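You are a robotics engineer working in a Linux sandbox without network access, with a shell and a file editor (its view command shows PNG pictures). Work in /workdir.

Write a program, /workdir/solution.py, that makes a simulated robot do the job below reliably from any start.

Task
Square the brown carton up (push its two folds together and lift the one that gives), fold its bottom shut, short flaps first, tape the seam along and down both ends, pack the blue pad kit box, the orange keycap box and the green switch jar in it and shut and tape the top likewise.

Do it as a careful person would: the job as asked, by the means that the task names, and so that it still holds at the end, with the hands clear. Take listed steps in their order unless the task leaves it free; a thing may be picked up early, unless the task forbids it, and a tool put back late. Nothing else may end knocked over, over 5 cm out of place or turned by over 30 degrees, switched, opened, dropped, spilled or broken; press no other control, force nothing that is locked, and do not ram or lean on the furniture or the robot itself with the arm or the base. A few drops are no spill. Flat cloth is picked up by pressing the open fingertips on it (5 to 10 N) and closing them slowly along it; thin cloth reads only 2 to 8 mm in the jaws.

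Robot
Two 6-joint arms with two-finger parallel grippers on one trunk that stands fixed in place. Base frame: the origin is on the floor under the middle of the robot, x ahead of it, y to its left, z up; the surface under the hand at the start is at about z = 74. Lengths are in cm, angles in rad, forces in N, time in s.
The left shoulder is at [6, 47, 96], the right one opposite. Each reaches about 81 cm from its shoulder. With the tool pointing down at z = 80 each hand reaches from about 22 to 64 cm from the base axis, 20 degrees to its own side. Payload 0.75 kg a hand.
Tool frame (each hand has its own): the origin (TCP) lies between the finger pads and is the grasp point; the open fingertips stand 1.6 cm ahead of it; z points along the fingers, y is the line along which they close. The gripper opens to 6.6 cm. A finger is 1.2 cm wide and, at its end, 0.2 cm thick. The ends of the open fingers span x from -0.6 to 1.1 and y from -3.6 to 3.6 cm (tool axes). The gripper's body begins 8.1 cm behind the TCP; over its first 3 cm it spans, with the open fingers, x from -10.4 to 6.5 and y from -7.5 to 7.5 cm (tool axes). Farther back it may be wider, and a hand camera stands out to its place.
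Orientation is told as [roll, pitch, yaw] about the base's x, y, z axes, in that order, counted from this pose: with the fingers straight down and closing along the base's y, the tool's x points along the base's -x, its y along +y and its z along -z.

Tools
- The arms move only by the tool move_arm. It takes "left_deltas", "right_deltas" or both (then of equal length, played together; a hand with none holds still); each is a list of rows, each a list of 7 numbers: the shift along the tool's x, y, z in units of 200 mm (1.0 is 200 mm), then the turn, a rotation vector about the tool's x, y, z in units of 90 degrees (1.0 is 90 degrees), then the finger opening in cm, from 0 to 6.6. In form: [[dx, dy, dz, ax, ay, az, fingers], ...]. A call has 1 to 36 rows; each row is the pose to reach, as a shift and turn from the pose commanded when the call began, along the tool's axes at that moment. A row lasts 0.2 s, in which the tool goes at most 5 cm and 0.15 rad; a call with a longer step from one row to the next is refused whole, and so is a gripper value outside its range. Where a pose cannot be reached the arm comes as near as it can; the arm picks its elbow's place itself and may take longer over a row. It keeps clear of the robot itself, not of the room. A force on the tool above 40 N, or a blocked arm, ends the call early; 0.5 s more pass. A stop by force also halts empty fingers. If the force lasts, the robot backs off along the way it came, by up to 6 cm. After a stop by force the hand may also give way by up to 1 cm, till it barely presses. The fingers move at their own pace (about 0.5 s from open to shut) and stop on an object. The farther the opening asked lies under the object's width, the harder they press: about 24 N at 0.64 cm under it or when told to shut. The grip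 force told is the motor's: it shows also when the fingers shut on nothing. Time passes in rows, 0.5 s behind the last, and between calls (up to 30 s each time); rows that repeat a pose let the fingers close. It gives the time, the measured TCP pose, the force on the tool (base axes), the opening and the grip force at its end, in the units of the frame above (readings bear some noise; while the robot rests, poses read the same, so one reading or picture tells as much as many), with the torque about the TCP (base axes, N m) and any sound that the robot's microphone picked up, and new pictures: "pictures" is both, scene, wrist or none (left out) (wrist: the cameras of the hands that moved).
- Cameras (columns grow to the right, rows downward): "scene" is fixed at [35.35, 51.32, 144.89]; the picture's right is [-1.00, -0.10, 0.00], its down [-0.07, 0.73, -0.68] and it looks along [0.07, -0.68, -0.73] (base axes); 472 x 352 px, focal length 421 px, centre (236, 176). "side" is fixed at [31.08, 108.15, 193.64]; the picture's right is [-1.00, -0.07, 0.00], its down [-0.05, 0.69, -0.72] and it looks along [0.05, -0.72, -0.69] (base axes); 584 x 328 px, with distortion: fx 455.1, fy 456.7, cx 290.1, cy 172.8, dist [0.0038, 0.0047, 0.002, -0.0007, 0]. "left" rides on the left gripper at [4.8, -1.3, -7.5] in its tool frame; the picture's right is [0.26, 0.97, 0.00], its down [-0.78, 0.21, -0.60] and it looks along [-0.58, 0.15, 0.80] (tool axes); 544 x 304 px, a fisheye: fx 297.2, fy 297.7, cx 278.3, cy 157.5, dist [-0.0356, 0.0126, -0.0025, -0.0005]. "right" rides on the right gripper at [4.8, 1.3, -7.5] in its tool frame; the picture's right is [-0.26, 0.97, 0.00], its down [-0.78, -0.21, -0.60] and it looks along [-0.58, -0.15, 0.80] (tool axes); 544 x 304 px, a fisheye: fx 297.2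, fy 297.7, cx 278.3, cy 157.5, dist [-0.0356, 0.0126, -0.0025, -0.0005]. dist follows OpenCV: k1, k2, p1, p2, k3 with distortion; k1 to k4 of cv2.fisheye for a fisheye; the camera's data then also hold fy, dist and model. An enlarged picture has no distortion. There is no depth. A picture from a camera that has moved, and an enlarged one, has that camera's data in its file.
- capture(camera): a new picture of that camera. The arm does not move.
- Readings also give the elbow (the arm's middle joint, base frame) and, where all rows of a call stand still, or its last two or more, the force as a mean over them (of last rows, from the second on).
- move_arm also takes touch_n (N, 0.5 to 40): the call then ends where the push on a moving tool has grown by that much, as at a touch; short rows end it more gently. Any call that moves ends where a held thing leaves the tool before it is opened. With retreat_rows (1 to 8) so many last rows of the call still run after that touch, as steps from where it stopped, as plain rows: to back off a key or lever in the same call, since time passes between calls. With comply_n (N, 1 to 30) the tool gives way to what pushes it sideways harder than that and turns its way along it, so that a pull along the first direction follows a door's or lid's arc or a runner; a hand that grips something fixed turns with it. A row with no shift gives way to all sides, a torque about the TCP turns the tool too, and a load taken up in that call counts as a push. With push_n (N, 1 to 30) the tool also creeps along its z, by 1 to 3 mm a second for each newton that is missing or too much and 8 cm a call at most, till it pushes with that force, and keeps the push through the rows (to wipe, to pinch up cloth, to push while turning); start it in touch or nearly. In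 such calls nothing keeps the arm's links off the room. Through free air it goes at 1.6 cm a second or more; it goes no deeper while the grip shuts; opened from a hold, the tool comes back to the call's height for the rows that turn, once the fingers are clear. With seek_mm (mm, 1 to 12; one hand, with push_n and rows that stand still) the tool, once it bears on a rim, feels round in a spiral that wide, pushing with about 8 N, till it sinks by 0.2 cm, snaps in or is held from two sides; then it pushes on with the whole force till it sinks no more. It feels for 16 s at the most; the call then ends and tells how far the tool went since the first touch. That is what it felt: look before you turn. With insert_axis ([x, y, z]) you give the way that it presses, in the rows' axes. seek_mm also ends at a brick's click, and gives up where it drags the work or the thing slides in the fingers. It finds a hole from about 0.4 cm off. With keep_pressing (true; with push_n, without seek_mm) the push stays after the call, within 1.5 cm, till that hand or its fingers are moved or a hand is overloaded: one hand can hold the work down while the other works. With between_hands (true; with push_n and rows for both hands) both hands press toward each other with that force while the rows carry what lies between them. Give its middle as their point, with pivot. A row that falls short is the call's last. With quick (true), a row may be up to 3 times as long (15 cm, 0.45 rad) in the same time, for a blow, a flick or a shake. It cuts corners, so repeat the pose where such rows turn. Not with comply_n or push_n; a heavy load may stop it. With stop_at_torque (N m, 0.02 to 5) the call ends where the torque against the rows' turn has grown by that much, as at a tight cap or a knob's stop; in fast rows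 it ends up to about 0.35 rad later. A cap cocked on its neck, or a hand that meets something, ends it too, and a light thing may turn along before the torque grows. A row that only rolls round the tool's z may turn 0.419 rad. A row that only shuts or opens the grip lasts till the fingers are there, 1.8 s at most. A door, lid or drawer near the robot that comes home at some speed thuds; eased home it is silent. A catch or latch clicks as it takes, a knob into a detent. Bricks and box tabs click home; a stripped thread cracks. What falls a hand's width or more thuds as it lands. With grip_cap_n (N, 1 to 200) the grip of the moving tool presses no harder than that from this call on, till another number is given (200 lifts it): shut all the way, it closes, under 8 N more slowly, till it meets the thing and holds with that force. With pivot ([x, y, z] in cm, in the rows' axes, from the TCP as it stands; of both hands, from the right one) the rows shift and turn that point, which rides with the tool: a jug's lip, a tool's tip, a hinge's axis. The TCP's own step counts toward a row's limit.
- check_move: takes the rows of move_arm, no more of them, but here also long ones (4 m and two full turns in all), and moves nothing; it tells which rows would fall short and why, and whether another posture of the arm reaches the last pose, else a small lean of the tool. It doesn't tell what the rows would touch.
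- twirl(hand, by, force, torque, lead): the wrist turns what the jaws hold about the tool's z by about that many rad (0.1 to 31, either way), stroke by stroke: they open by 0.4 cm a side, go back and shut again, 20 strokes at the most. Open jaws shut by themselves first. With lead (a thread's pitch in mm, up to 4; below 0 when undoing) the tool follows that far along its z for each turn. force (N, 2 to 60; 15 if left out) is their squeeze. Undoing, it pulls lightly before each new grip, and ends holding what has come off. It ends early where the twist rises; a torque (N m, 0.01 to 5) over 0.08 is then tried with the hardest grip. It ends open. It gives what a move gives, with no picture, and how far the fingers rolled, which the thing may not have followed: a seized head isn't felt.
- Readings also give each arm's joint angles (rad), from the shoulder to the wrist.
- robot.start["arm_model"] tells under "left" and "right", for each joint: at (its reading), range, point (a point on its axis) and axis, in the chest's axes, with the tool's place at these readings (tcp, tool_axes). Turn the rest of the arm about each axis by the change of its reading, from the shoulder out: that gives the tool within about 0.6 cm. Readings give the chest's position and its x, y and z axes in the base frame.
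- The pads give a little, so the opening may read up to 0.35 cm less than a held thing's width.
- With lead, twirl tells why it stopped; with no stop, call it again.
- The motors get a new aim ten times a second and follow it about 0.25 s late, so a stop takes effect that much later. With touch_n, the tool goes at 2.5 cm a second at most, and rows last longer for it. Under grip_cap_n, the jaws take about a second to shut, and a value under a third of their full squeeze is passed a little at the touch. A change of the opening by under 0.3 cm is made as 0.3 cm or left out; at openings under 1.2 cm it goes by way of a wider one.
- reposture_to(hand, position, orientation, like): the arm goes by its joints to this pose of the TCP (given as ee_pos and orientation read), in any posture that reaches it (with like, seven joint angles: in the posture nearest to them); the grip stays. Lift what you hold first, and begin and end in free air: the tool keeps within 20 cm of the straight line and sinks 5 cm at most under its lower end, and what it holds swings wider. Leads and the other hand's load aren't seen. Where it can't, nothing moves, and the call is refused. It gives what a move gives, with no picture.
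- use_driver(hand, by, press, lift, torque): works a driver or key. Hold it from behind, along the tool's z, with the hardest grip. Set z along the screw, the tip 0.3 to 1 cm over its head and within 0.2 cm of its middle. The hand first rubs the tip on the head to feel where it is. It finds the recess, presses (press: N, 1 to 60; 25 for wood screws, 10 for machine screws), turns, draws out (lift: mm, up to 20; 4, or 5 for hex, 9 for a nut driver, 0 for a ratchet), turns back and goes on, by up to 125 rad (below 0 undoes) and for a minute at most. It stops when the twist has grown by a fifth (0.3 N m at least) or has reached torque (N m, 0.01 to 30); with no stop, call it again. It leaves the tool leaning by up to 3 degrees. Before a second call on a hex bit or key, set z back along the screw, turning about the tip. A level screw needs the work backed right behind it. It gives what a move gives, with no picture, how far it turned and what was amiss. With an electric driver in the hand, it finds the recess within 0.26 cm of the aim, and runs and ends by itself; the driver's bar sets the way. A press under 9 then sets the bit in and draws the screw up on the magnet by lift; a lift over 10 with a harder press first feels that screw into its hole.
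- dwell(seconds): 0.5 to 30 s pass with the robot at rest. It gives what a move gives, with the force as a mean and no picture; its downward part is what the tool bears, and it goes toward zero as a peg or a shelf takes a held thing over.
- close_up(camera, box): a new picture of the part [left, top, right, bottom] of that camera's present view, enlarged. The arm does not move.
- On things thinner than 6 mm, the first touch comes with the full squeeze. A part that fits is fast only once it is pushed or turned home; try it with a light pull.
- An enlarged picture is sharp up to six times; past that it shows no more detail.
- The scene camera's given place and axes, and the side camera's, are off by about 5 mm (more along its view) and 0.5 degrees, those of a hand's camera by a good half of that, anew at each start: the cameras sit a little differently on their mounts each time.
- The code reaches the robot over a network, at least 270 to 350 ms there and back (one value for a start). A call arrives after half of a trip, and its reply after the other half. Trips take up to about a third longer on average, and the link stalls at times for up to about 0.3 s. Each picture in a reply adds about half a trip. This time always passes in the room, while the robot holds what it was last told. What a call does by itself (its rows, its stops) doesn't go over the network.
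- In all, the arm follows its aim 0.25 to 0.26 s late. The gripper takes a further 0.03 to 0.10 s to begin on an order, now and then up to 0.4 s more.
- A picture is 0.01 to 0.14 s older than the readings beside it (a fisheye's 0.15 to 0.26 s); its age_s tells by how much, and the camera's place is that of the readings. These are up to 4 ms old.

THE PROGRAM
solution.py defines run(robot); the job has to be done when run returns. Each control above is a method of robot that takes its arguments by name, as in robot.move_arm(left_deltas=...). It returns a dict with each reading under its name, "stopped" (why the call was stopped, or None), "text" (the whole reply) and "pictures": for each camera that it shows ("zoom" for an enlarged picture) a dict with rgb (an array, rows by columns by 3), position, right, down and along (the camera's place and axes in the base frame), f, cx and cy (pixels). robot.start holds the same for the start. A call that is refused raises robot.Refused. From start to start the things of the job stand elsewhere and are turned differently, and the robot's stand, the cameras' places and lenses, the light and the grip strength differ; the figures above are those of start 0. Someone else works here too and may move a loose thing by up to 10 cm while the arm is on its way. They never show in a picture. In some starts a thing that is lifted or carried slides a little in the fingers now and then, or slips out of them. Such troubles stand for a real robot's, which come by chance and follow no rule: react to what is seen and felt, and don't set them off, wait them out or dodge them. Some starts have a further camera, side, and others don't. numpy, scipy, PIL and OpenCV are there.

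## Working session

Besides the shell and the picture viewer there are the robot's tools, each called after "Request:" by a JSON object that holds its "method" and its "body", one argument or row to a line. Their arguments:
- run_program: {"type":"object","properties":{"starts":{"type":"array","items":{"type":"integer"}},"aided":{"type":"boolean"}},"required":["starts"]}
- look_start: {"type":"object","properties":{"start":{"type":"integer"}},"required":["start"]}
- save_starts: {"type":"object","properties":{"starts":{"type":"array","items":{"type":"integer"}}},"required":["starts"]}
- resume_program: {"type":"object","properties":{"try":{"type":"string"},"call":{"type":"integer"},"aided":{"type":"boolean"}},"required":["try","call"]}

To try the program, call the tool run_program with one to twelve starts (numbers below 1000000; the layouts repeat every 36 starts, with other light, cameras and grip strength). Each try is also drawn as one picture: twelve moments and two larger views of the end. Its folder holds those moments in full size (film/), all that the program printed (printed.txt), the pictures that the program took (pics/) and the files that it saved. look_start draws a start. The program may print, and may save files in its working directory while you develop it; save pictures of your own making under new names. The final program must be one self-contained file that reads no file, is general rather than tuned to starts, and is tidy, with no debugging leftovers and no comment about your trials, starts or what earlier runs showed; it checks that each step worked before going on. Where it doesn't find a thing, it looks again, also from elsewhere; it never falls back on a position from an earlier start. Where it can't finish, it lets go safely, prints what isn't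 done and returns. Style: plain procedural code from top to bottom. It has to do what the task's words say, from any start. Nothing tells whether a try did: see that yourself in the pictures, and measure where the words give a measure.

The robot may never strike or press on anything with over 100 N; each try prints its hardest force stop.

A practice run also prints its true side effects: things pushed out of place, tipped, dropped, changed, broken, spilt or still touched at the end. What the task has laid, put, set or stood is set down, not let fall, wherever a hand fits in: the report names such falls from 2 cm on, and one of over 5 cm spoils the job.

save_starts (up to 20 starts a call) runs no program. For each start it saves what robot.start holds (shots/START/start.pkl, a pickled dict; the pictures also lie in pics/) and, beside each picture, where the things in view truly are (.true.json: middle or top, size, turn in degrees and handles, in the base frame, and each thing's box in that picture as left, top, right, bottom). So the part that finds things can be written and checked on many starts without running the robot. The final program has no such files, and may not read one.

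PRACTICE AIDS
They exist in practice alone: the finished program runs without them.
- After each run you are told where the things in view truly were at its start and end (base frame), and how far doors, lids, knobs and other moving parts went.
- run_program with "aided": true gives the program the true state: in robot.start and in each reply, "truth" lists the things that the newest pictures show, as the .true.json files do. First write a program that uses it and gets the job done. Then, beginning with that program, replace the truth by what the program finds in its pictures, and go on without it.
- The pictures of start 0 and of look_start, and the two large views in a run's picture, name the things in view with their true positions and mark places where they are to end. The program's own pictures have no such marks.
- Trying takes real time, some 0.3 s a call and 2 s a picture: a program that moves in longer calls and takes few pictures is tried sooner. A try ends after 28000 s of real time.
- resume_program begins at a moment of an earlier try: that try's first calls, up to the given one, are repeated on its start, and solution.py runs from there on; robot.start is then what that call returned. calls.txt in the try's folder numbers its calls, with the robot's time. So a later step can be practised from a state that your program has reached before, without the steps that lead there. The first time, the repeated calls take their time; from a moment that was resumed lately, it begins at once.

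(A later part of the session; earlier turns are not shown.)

```bash
cd /workdir; sed -n 1,560p src/c_job.py
```

```text
# ---------------------------------------------------------------- looking round

PACK_PITCH = 16
PACK_LEANS = [(PACK_PITCH, 0)]
ANY_LEANS = [(pitch, tilt) for tilt in (0, 8, -8, 14, -14) for pitch in (0, 10, -10, 20, -20, 30, -30, 40, -40)]
GUN_STOP = 36.0
FLIP_ROLL = {'left': 10, 'right': 35}
UPRIGHT, SPREAD, CREASED, SHUT = np.array([(0, 0, 0, 0), (0, 0, -30, -30), (90, 90, 50, 50), (90, 90, 90, 90)])


def work_place(end):
    """Where the carton stands while that end is shut: its middle, its seam's direction and the height of its top."""
    x = max(35, min(S['edge'] + 7.5, 36), S['edge'] + 5.5)
    if end == 'bottom':
        return vec(x, -6 + 0.5 * (x - 35), TABLE), way(-14 - 1.7 * (x - 35)), TABLE + FLAP + WALL + BOARD
    return vec(x, -2.5, TABLE), way(-14 - 0.8 * (x - 35)), TABLE + WALL + 2 * BOARD + 0.1


def look_at(c, height):
    """Both hands' cameras look down at a place from either side."""
    eyes = {h: vec(np.clip(c[0] - 20, 14, 24), SIDE[h] * max(SIDE[h] * c[1] + 19, 8), TABLE + 39.5 + 0.8 * height) for h in HANDS}
    go_clear(**{h: look_pose(h, eyes[h], at(c, TABLE + height)) for h in HANDS})
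    return look('left', 'right', 'scene')


def find_tube(c, u=None):
    """The lying carton: its front wall's middle, its direction and the angle at its left fold; and the views of it."""
    for shift, widest in zip(vec((0, -5, 0), (5, -9, 0), (-3, 2, 0)), (40, 88, 88)):
        views = look_at(c + shift, 3)
        yaws, search = (np.arange(-widest, widest + 1, 8) - 90, 22) if u is None else (heading(u) + np.arange(-16, 17, 8), 8)
        x, share, errors = see_tube(views, c, yaws, search)
        told_tube(x, share)  #dev
        if share > 0.5:
            learn(views, errors)
            break
        u = None
    need(share > 0.3, 'the lying carton is not found')
    return at(x, TABLE), way(x[2]), x[3], views


def find_standing(c, f, top, *states):
    """The standing carton, its flaps being about as in one of these states: its place, direction and flap angles; and the views of it."""
    for shift, search, spins in ((0, 6, [0]), (3, 12, [0]), (-3, 16, [0, 45, 90, -45])):
        views = look_at(c + shift * f, top - TABLE - 5)
        fits = [see_standing(views, c, turn(UP, spin) @ f, flaps, 0 if top > TABLE + WALL + FLAP else 90, search) for flaps in states for spin in spins]
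        x, share, errors = best_fit(views, standing, BROWN, fits)
        told_standing(x, share)  #dev
        if share > 0.45:
            learn(views, errors)
            S['carton'] = x
            return at(x, TABLE), way(x[2]), x[4:8], list(map(corrected, views, errors))
        states += tuple(np.r_[states[0][:2], longs] for longs in ((0, 50), (50, 0), (0, 0)) if shift == 0)
    raise Failed('the carton does not stand as it should')


def find_item(name, views=()):
    """Looks for a thing in these views, then where it last lay, then all over the table."""
    seen = next(filter(None, (spot_item(view, name) for view in views)), None)
    last = [S['items'][name][0]] if name in S['items'] else []
    for p in last + [vec(x, y, TABLE) for x, y in ((38, 18), (54, 16), (42, 34), (54, 0), (32, 6))]:
        if not seen:
            go_clear(left=look_pose('left', vec(np.clip(p[0] - 16, 18, 36), max(p[1], 10) + 8, TABLE + 36), p))
            seen = spot_item(*look('left'), name)
    need(seen, f'the {name} is not found')
    told_item(name, seen)  #dev
    S['items'][name] = seen


def find_gun(views=()):
    """Looks for the tape gun in these views, then where it last lay, then all over the table's right side, turning to whatever is red."""
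    seen = next(filter(None, map(spot_gun, views)), None)
    last = [S['lies'][0]] if 'lies' in S else []
    for p in last + [vec(x, y, TABLE) for x, y in ((44, -52), (28, -52), (28, -36), (44, -34), (58, -44), (50, -66), (30, -22))]:
        for _ in range(0 if seen else 3):
            go_clear(right=look_pose('right', vec(np.clip(p[0] - 16, 20, 38), p[1] + 3, TABLE + 36), p))
            view, = look('right')
            seen, before = spot_gun(view) or seen, p
            p = seen[0] if seen else np.mean(red_patches(view) or [p], 0)
            if np.linalg.norm(p - before) < 4:
                break
    need(seen, 'the tape gun is not found')
    told_gun(seen)  #dev
    S['lies'] = seen
    return seen


def survey():
    """Finds the carton, the things to pack, the tape gun and the free part of the table."""
    c, u, _, views = find_tube(vec(41, -9, TABLE))
    views = views[:2]
    for eyes in ({'left': ((21, 27, 120), (42, 10)), 'right': ((24, -40, 118), (46, -46))},
                 {'left': ((24, 36, 120), (44, 28)), 'right': ((22, -18, 118), (33, -18))}):
        go_clear(**{h: look_pose(h, vec(*eye), at(target, TABLE)) for h, (eye, target) in eyes.items()})
        views += look(*HANDS)
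    for name in ITEMS:
        find_item(name, views[2::2])
    S['home'] = find_gun(views[3:4])[:2]
    bare = bare_table(views)
    S['edge'] = table_edge(bare)
    log('edge', S['edge'], EDGES[int(os.getcwd().split('start')[-1]) % 36])  #dev
    S['free'] = bare | (clearance([item_outline(*item) for item in S['items'].values()] + [outline(c, u, -11, 26, -13, 13)]) < 3.5)
    S['free'][:int(2 * S['edge'])] = 0
    return c, u


# ---------------------------------------------------------------- the three things to pack

def hover(tcp, r, height):
    """Above a grasp, and so far back that the hand's camera keeps the thing in view."""
    return tcp + height / r[2, 2] * r[:, 2] + 0.35 * (height - 3.4) * unit(at(r[:, 0], 0)), r


def off_carton(tcp, r):
    """Whether the hand, coming down to this pose, passes the spread flaps of the carton that is being packed."""
    place, f, _ = work_place('top')
    hull = tcp + HAND_HULL @ r.T - place
    return np.all((hull @ np.cross(UP, f) > 14) | (abs(hull @ f) > 14.5))


def item_grasps(p, along, size, leans):
    """The poses of the left hand that take the thing across its width, the most natural first."""
    length, width, height = size
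    natural = heading(shoulder('left') - p)
    ways = [heading(along), heading(along) + 180] if length > width else natural + np.arange(0, 360, 30)
    for pitch, tilt in leans:
        for az in sorted(ways, key=lambda a: abs(wrap(a - natural))):
            r = turn(way(az), tilt) @ axes(-UP - tan(pitch) * way(az), way(az))
            depth, ahead = (2.3, 1.3) if length > width else (1.8, 0.2)
            tcp = tip(at(p, TABLE + max(height - depth, 0.7)) - ahead * pitch / PACK_PITCH * way(az), r)[0]
            if reachable('left', tcp, r) and reachable('left', tcp + 8 * UP, r) and tcp[0] - 5 * abs(r[0, 1]) > 19.5:
                yield tcp, r


def packable(p, along, size):
    return any(off_carton(*grasp) for grasp in item_grasps(p, along, size, PACK_LEANS))


def holding(name):
    return -0.7 < opening('left') - S['items'][name][2][1] < 0.4


def pull_free(name):
    """Drags a thing that the open hand cannot get at toward the middle of the table's left side."""
    p, along, size = S['items'][name]
    toward = unit(vec(36, 22, TABLE) - p)
    log('pull free', name[:4], p[:2])  #dev
    go_clear(left=finger_on('left', at(p, 98), p)[:2])
    drag(p, along, p + 6 * toward, 0, {'left': -turn(UP, -heading(along)) @ toward}, TABLE + size[2], 5, 0.35)


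def take_item(name, leans):
    """Looks again and again on the way down, grips the thing and lifts it; gives the grasp, or None if it has to be tried anew."""
    p, along, size = S['items'][name]
    grasps = sorted(item_grasps(p, along, size, leans), key=lambda grasp: 'carton' in S and not off_carton(*grasp))
    if not grasps:
        return pull_free(name)
    tcp, r = grasps[0]
    go_clear(left=within_reach('left', at(hover(tcp, r, 8)[0], 99), r))
    for height, slack in ((8, 3), (3.4, 1.3)):
        move(left=within_reach('left', *hover(tcp, r, height)))
        settle(['left'])
        seen = see_item(*look('left'), name, [p], [heading(along)], [size], 3)
        told_item(name, seen)  #dev
        if not seen or np.linalg.norm(seen[0] - p) > slack:
            move(left=within_reach('left', *hover(tcp, r, 10)))
            return None
        m = turn(UP, wrap(heading(seen[1]) - heading(along), 180) * (size[0] > size[1]))
        tcp, r, p, along = seen[0] + m @ (tcp - p), m @ r, seen[0], m @ along
        S['items'][name] = (p, along, size)
    stopped = move(left=[hover(tcp, r, 3.2), (tcp, r)], step=1.2)
    if stopped == 'out of reach':
        return pull_free(name)
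    if not stopped and held_up('left') < 1:
        fingers(0, ['left'], grip_cap_n=12)
        move(left=(tcp + 1.5 * UP, r), step=1)
    st('took ' + name[:4], ['left'])  #dev
    if holding(name):
        return tcp, r
    move(left=(tcp + 0.3 * UP, r) if opening('left') < 6 else (None, None))
    fingers(OPEN, ['left'], grip_cap_n=200)
    return None


def outline(c, u, a0, a1, b0, b1):
    n = np.cross(UP, u)
    return np.array([(c + a * u + b * n)[:2] for a, b in ((a0, b0), (a1, b0), (a1, b1), (a0, b1))])


def item_outline(p, along, size, more=0.0):
    a, b = size[0] / 2, size[1] / 2 + more
    return outline(p, along, -a, a, -b, b)


def clearance(shapes, free=1):
    """A map, two cells to the cm, of the distance from these outlines (below zero inside them) and from what is not free."""
    free = np.ones((200, 300), np.uint8) * free
    for shape in shapes:
        cv2.fillConvexPoly(free, cv2.convexHull(np.round((shape + (0, 75))[:, ::-1] * 2).astype(np.int32)), 0)
    return (cv2.distanceTransform(free, cv2.DIST_L2, 5) - cv2.distanceTransform(1 - free, cv2.DIST_L2, 5)) / 2


def least(field, shape):
    t = np.linspace(0, 1, 8)[:, None, None]
    cells = np.round((shape * t + np.roll(shape, 1, 0) * (1 - t) + (0, 75)).reshape(-1, 2) * 2).astype(int)
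    return field[np.clip(cells[:, 0], 0, 199), np.clip(cells[:, 1], 0, 299)].min()


def work_room(c, u, goal):
    """The outlines that the carton and the hands will sweep."""
    right = way(-90)
    zones = [np.vstack([outline(c, u, -11.5, 26.5, -13, 13), outline(goal, right, -11.5, 26.5, -13, 13)]),
             outline(goal, right, -17, 26, -13.5, 13.5), outline(goal, right, -26.5, 0, -6.5, 0.5)]
    for place, f, _ in map(work_place, ('bottom', 'top')):
        zones += [outline(place, f, -15, 19, -10, 10), outline(place, f, -3.5, 3.5, 0, 23)]
    return zones + [outline(place, f, -17, 17, 0, 17.5)]


def better_spots(name, zones, carton):
    """Free spots, the best first, for a thing that lies in these zones or cannot be packed from where it is; none if it may stay."""
    needed, (p, along, size) = clearance(zones), S['items'][name]
    now = least(needed, item_outline(p, along, size)) if packable(p, along, size) else -99
    taken = clearance([item_outline(*item, 0.5) for other, item in S['items'].items() if other != name] + [carton], S['free'])
    spots = []
    for q in [vec(x, y, TABLE) for x in range(24, 60) for y in range(8, 44) if now < -0.5]:
        for direction in map(way, (0, 45, 90, 135) if size[0] > size[1] else [0]):
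            room = least(taken, item_outline(q, direction, size, 1.0))
            free = least(needed, item_outline(q, direction, size)) if room > 1 else now
            if free > now + 1:
                far = max(np.linalg.norm((q - shoulder('left'))[:2]) - 53, 0)
                spots.append((min(free, 2) + 0.5 * min(room, 2.5) - 0.3 * far - 0.02 * np.linalg.norm(q - p), q, direction))
    return [spot[1:] for spot in sorted(spots, key=lambda spot: -spot[0])]


def placings(item, grasp, spots):
    """The poses within reach that set the held thing down on one of these spots, so that it can be packed from there."""
    (p, along, size), (tcp, r) = item, grasp
    for spot, direction in spots:
        if packable(spot, direction, size):
            turns = [turn(UP, heading(direction) - heading(along) + k) for k in range(0, 360, 180 if size[0] > size[1] else 30)]
            for end, m in sorted(((spot + m @ (tcp - p), m @ r) for m in turns), key=lambda e: abs(joints('left', *e)[5])):
                if reachable('left', end, m) and reachable('left', end + 6 * UP, m) and ('carton' not in S or off_carton(end, m)):
                    yield end, m


def set_aside(name, spots):
    """Carries a thing to one of these spots, or back if the way is blocked, and looks where it lies."""
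    if not any(packable(*spot, S['items'][name][2]) for spot in spots):
        return log('no spot', name[:4], S['items'][name][0]) if spots else None  #dev
        #final return
    grasp = take_item(name, ANY_LEANS)
    if grasp:
        (p, along, size), (tcp, r) = S['items'][name], grasp
        goals = next(placings(S['items'][name], grasp, spots), grasp), grasp
        log('aside', name[:4], p[:2], goals[0][0][:2])  #dev
        move(left=(tcp + 6 * UP, r), step=2)
        for end, m in goals:
            if holding(name) and not (travel(left=(end + 6 * UP, m)) or move(left=(end + 2.5 * UP, m), step=2)):
                break
        if holding(name):
            settle(['left'])
            move(left=(end - 0.2 * UP, m), step=1)
        end, m = pose('left')
        S['items'][name] = (at(end + m @ r.T @ (p - tcp), TABLE), way(heading(m @ r.T @ along)), size)
        fingers(OPEN, ['left'], grip_cap_n=200)
        move(left=within_reach('left', end + 10 * UP, m))
    find_item(name)


def clear_room(zones, carton):
    for name in list(ITEMS) * 4:
        set_aside(name, better_spots(name, zones, carton))


def put_in(name, grasp, c, f):
    """Lowers the thing across the carton onto its floor, the hand leaning so that it clears the walls; a little aside if it is held up."""
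    l, (tcp, r) = np.cross(UP, f), grasp
    width = S['items'][name][2][1]
    end = {'blue pad kit box': -1, 'orange keycap box': 1}.get(name, 0)
    inside = r.T @ (S['items'][name][0] - tcp)
    m = turn(l, -17 * end) @ axes(-UP - tan(PACK_PITCH) * l, l)
    foot = at(c, TABLE + 2 * BOARD) + (end * (4 + width / 2) * f + width / 2 * sin(17) * UP if end else 0.3 * f - 2 * l - BOARD * UP)

    def carry(height, inward=3.0):
        return within_reach('left', foot + height * UP - end * inward * f - m @ inside, m)

    move(left=[(tcp + 8 * UP, r), within_reach('left', at(tcp, 98), r)])
    if holding(name):
        travel(left=carry(20))
    if holding(name):
        move(left=carry(16), step=1.5)
        settle(['left'])
        for by in (0, 1, -2, 2.8, -1.8):
            foot = foot + by * (0.8 * l if end else 1.2 * f)
            blocked = any(move(left=carry(*s), step=1.2) or held_up('left') > 1.7 for s in ((12,), (7,), (3,), (1.2,), (1.2, 0)))
            st('in', ['left']); DEV.get('zoom') and (told_in(c, f), zoom('in', c + 9 * UP, 16), shot('in', 'left'))  #dev
            if not blocked or not holding(name):
                break
        move(left=pose('left') if blocked else carry(-0.2, 0), step=0.6)
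        st('down', ['left']); DEV.get('zoom') and told_in(c, f)  #dev
        fingers(min(OPEN, width + 1.2), ['left'], grip_cap_n=200)
        DEV.get('zoom') and (told_in(c, f), zoom('open', c + 9 * UP, 16))  #dev
        move(left=[shifted('left', 3 * UP - 1.2 * end * f), carry(10, 2), carry(19, 2)], step=2)
    fingers(OPEN, ['left'], grip_cap_n=200)


def pack(c, f, top):
    """Packs the things one by one, each until it shows inside the carton; gives the carton's place and flap angles."""
    c, f, flaps, views = find_standing(c, f, top, SPREAD)
    for name in ITEMS:
        for _ in range(6):
            find_item(name)
            set_aside(name, better_spots(name, [outline(c, f, -17, 17, -17, 16)], outline(c, f, -12, 12, -12, 12)))
            grasp = take_item(name, PACK_LEANS)
            if grasp:
                put_in(name, grasp, c, f)
                c, f, flaps, views = find_standing(c, f, top, SPREAD)
                told_packed(c, f)  #dev
                if shows_inside(views, c, f, name):
                    del S['items'][name]
                    break
        need(name not in S['items'], f'the {name} is not packed')
        mark('packed')  #dev
    return c, f, flaps


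# ---------------------------------------------------------------- squaring the carton

def squaring_place(gun, nose):
    """Where the flat carton has to lie so that the right hand, leaning at its fold, keeps off the tape gun."""
    roll, handle = (gun + turn(UP, heading(nose)) @ p for p in (GUN_ROLL, vec(-10, -0.75, 0)))
    x = max(np.clip(roll[0] - 5.5, 37, 39), S['edge'] + 9)
    return vec(x, max(-9, roll[1] + (38 if roll[0] > 40 else 46), min(handle[1] + 42, -2)), TABLE)


def finger_on(hand, p, spot):
    """The pose that has the shut fingers' end at p, leaning as far as it takes to reach spot."""
    out = at(spot - shoulder(hand), 0)
    far, height = np.linalg.norm(out), spot[2] - TABLE
    lean = max(np.clip(3 * (far - 50) + 0.75 * height, 0, 24), min(3 * (far - 56.5), 10 * height))
    return tip(p, axes(tan(lean) * unit(out) - UP, SIDE[hand] * np.cross(out, UP)), 0)


def drag(c, u, goal, yaw, spots, top, above, press):
    """Presses the fingertips on these spots of the carton and slides it to goal, turning it by yaw."""
    def spot(hand, t, z):
        return at(c + t * (goal - c) + turn(UP, heading(u) + t * yaw) @ spots[hand], z)

    def touch(hand, t, z):
        return finger_on(hand, spot(hand, t, z), max((spot(hand, k, top) for k in (0, 1)), key=lambda p: np.linalg.norm(p - shoulder(hand))))

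    over = {h: touch(h, 0, top + above) for h in spots}
    travel(**{h: (*within_reach(h, p + vec(0, 6 * SIDE[h], 2), r), 0) for h, (p, r, _) in over.items()})
    move(**{h: within_reach(h, p, r) for h, (p, r, _) in over.items()})
    settle(spots)
    move(**{h: touch(h, 0, top + 1.6) for h in spots}, step=0.8)
    bear_down(spots, press)
    st('press', spots)  #dev
    z = {h: (S['aim'][h][0] + S['aim'][h][1] @ vec(0.4, 0, 1.6))[2] for h in spots}
    move(**{h: [touch(h, t, z[h]) for t in (0.25, 0.5, 0.75, 1)] for h in spots}, step=1)
    st('dragged', spots)  #dev
    move(**{h: shifted(h, np.clip(at(S['aim'][h][0] - pose(h)[0], 0), -1, 1)) for h in spots}, step=0.5)
    move(**{h: [(*pose(h), 0), within_reach(h, pose(h)[0] + 8 * UP, pose(h)[1])] for h in spots})


def drag_flat(c, u, goal, angle):
    """Slides the flat carton until it lies square before the robot at goal; or, out of the left hand's reach, half way there."""
    spots, yaw = {'left': vec(-7, -8, 0), 'right': vec(20, -5, 0)}, wrap(-90 - heading(u))
    spot = c + turn(UP, heading(u)) @ spots['left']
    if not reachable('left', *finger_on('left', spot, spot)[:2], 0.03):
        spots, yaw, goal = {'right': vec(7.5, 0, 0) - 3 * turn(UP, -heading(u)) @ unit(c - goal)}, 0, c + 8 * unit(goal - c)
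    drag(c, u, goal, yaw, spots, TABLE + 2 * BOARD, 6.3 + WIDTH * sin(angle), 0.35)
    return goal, turn(UP, yaw) @ u


def fold_stop(c, u, push, height, lean=32, g=0.0):
    """The left hand's pose with its fingertips at the left fold."""
    n = np.cross(UP, u)
    r = axes(tan(lean) * u - UP, -n)
    return tip(c - 3 * n + (push - LENGTH / 2) * u + (height + g * sin(lean)) * UP, r, g, np.sign(r[2, 1]) * g / 2)


def right_fold(c, u, angle, push, press):
    return c - 3 * np.cross(UP, u) + (LENGTH / 2 + (WIDTH - press) * cos(angle) - push) * u + (BOARD + (WIDTH - press) * sin(angle)) * UP


def pop_open(c, u, fork, prop):
    """Pushes the two folds together and lifts the right one. Each hand's lower finger is a foot that sets how high the other meets the fold."""
    r = axes(-tan(29) * u - UP, -np.cross(UP, u))
    lift = dict.fromkeys(HANDS, 0.0)

    def stop(push, height, lean=32):
        return fold_stop(c, u, push, height + lift['left'], lean, prop)

    def forked(p):
        return tip(p + lift['right'] * UP, r, fork, np.sign(r[2, 1]) * (fork / 2 + 0.2))

    def edge(out, height):
        return forked(right_fold(c, u, 0, -out, 0) + (height + fork / 2 + 0.2 - BOARD) * UP)

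    def lever(*steps):
        """Gives the distance that is left between the hands."""
        move(left=[stop(min(p, 1.5), -0.2, np.clip(a - 10, 32, 43)) for a, p in steps], right=[forked(right_fold(c, u, a, p, a / 200)) for a, p in steps], step=0.7)
        return gap(pose('left'), pose('right'))[0]

    travel(left=stop(-2, 7), right=edge(2, 7))
    settle()
    move(left=stop(-2, 1.6), right=edge(2, 1.6), step=0.8)
    bear_down(HANDS, 0.42)
    table = {h: pose(h)[0][2] for h in HANDS}
    lift.update(left=table['left'] - stop(0, 0)[0][2], right=table['right'] - edge(0, 0)[0][2])
    log('lift', np.round(list(lift.values()), 2).tolist(), fork, prop)  #dev
    low = dict.fromkeys(HANDS, 0.15)
    move(left=stop(-2, 0.8), right=edge(2, 0.8))
    for out in (1.9, 1.6, 1.2, 0.8, 0.3, -0.3):
        move(left=stop(-out, low['left']), right=edge(out, low['right']), step=0.5)
        for h in HANDS:
            hover = pose(h)[0][2] - table[h]
            low[h] += 0.15 if hover < 0.03 and out > 0.5 else min(0.14 - hover, 0)
    log('hover', [round(pose(h)[0][2] - table[h], 2) for h in HANDS], 'span', round(gap(pose('left'), pose('right'))[0], 2))  #dev
    move(left=[stop(p, low['left'] - 0.1) for p in (0.7, 1.1, 1.4, 1.7)], step=0.3,
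         right=[edge(-0.9, low['right']), edge(-1.3, 1.7), edge(-1.9, 1.7), edge(-2.5, 1.7)])
    given = lever((14, 2.2)) - lever((22, 1.7), (35, 1.0))
    log('given', round(given, 2)); st('35'); note('35')  #dev
    if given > 0.6:
        lever((50, 0.5), (65, 0.3), (80, 0.3), (90, 0.2), (75, 0), (60, 0), (45, -0.3), (32, -1))
    else:
        lever((22, 1.2), (8, 1.0), (3, 0))
    move(left=shifted('left', -2 * u + 2 * UP), right=shifted('right', 3 * u + UP), step=0.8)


def bend_square(c, u, angle):
    """With the left fold stopped, the right hand goes astride the raised fold and bends the walls so far past square that they stay square."""
    r = axes(-tan(35) * u - UP, -np.cross(UP, u))

    def astride(deg, push=0.0, press=0.0):
        g, back = np.interp(deg, (55, 90), (3.2, 4.5)), 3.35 - 2.2 * max(tan(deg - 90), 0)
        return tip(right_fold(c, u, deg, push, press) - back * u + BOARD * UP, r, g, np.sign(r[2, 1]) * g / 2)

    def clear(deg, push, rise=0.6):
        p, _, g = astride(deg, push)
        return p + rise * UP, r, g

    travel(left=fold_stop(c, u, -2, 7), right=clear(angle, -4, 5))
    settle()
    move(left=fold_stop(c, u, -2, 1.6), right=clear(angle, -4, 1), step=0.8)
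    bear_down(['left'], 0.42)
    lift = pose('left')[0][2] - fold_stop(c, u, 0, 0)[0][2]
    steps = np.linspace(angle, 90, 7)
    move(left=fold_stop(c, u, -0.4, lift + 0.1), right=clear(angle, -0.6, 0.8), step=0.7)
    stopped = move(left=[fold_stop(c, u, 0.3, lift - 0.15, np.clip(a - 10, 32, 43)) for a in steps], right=[clear(a, 0.3) for a in steps], step=0.7)
    st('90', ['right']); note('90')  #dev
    if stopped or not bear_down(['right'], 0.5, 2.5):
        move(right=[clear(a, -1) for a in (80, 65, 50, 35)], step=1)
        move(left=shifted('left', -2 * u + 2 * UP), right=shifted('right', 4 * u + UP), step=1)
        return
    press = astride(90)[0][2] - S['aim']['right'][0][2]
    log('press', round(press, 2))  #dev
    move(right=astride(95, 0, press), step=0.7)
    move(left=[fold_stop(c, u, -6, 3, 43), fold_stop(c, u, -16, 18, 43)])
    for a in range(100, 137, 6):
        move(right=astride(a, 0, press - 0.4 * (a > 115)), step=0.8)
    st('136', ['right']); note('136')  #dev
    wait(4)
    for a in range(130, 89, -8):
        move(right=astride(a, 0, press - 0.8), step=0.6)
    for by in (u + 1.5 * UP, 2 * u + 3.5 * UP):
        move(right=shifted('right', by), step=0.8)


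def square(c, u, goal):
    """Makes a square tube of the flat carton; gives its place, direction and angle."""
    feet = [(1.3, 0), (1.55, 0), (1.05, 0), (1.3, 0.35), (1.8, 0), (0.8, 0.35), (1.3, 0)]
    for _ in range(20):
        c, u, angle, _ = find_tube(c, u)
        mark('tube')  #dev
        if 80 < angle < 104:
            return c, u, angle
        astray = max(np.linalg.norm(c - goal), abs(heading(u) + 90) / 2.5)
        if astray > (1.6 if angle < 9 else 5.5) and angle < 50:
            c, u = drag_flat(c, u, goal, angle)
        elif angle >= 9:
            bend_square(c, u, angle)
        elif feet:
            pop_open(c, u, *feet.pop(0))
    raise Failed('the carton is not squared up')


def stand_up(c, u, angle):
    """Goes astride the lying tube's upper wall until the palm pushes it along, takes it and stands it bottom up on the work place."""
    w = np.cross(UP, u)
    r = axes(w, u)
    middle = c + 7.5 * cos(angle) * u + (BOARD + 7.5 * sin(angle)) * UP
    edge = c + 15 * cos(angle) * u + (BOARD * 1.5 + 15 * sin(angle)) * UP - (WALL / 2 + FLAP) * w
    travel(right=(*within_reach('right', at(c, 101) - 5 * w + 12 * u, axes(-UP, u - w)), OPEN))

    def enter(depth, rise=0.0):
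        poses = [(edge + depth * w + (rise - (depth - 3) / 2 * tan(dip)) * UP, turn(-u, dip) @ r) for dip in range(0, 27, 2)]
        return next((p for p in poses if reachable('right', *p)), poses[-1])

    if move(right=[enter(-3.5, 6)] + [enter(d, 0.6) for d in (-3.5, -1, 2, 3.5, 5, 7, 9, 10.6)], step=1.5):
        return move(right=[enter(-3.5, 0.6), enter(-3.5, 8)], step=1.5)
    fingers(0, ['right'])
    st('pinch', ['right'])  #dev
    place, f, _ = work_place('bottom')
    via, yaw = vec(37, -11, TABLE), wrap(heading(-f) - heading(u))

    def carry(p, height, pitch, spin=0.0):
        m = turn(UP, spin) @ turn(-u, pitch)
        return at(p, TABLE + height) + m @ (edge + 8.6 * w - middle), m @ r

    path = [carry(middle + 2 * w + t * (via - middle - 2 * w), h, a) for t, h, a in ((0, 9.9, 0), (0.4, 14.4, 15), (0.8, 17, 35), (1, 17.8, 55), (1, 17.4, 75), (1, 15.7, 90))]
    path += [carry(via, 15.4, 90, t * yaw) for t in (0.33, 0.66, 1)] + [carry(place, 15.4, 90, yaw)]
    for _ in range(3):
        if move(right=path, step=2) and opening('right') > 0.1:
            path = [shifted('right', vec(2, 0, 1))] + path[np.argmin([gap(p, pose('right'))[1] for p in path]):]
        else:
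            break
    move(right=carry(place, WALL / 2 + FLAP - 0.3, 90, yaw), step=0.7)
    fingers(3, ['right'])
    move(right=shifted('right', 13 * UP))


def shift_carton(c, f, top, goal, g):
    """Takes the open carton by its right long flap and wall and sets it down where it should stand."""
    def grip(p, f, rise):
        return at(p, top + FLAP - BOARD - 7.5 + rise) - (WIDTH + BOARD) / 2 * np.cross(UP, f), axes(-UP, -f)

    travel(right=(*within_reach('right', *grip(c, f, 12)), OPEN))
    settle(['right'])
    move(right=[within_reach('right', *grip(c, f, 8)), grip(c, f, 0)], step=1.5)
    fingers(0, ['right'])
    move(right=[grip(c, f, 1.2), grip(goal, g, 1.2), grip(goal, g, -0.2)], step=1)
    fingers(4, ['right'])
    move(right=within_reach('right', *grip(goal, g, 13)))


# ---------------------------------------------------------------- flaps

def flap_pose(hand, c, f, top, long, angle, radius, g, lean, back, rise=0.0):
    """The hand's pose that has its outer fingertip on a flap, leaning outward and toward the shoulder; and the flap's own way."""
    inward = -SIDE[hand] * np.cross(UP, f) if long else SIDE[hand] * f
    x = -f if long else SIDE[hand] * np.cross(UP, f)
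    hinge = at(c, top - BOARD * (1 if long else 2)) - (WIDTH if long else LENGTH) / 2 * inward
    along, out = sin(angle) * inward + cos(angle) * UP, sin(angle) * UP - cos(angle) * inward
    for more in range(0, 21, 2):
        r = axes(tan(lean) * inward - tan(back + more) * x - UP, x)
        p = tip(hinge + radius * along + BOARD * out + rise * UP, r, abs(g), -np.sign(r[:, 1] @ inward) * g / 2)
        if stretch(hand, *p[:2]) < REACH:
            break
    return p, along


def both(step):
    return step if isinstance(step, dict) else dict.fromkeys(HANDS, step)


def flap_moves(place, steps, step=1.0):
    return move(**{h: [flap_pose(h, *place, *both(s)[h])[0] for s in steps] for h in both(steps[0])}, step=step)
```

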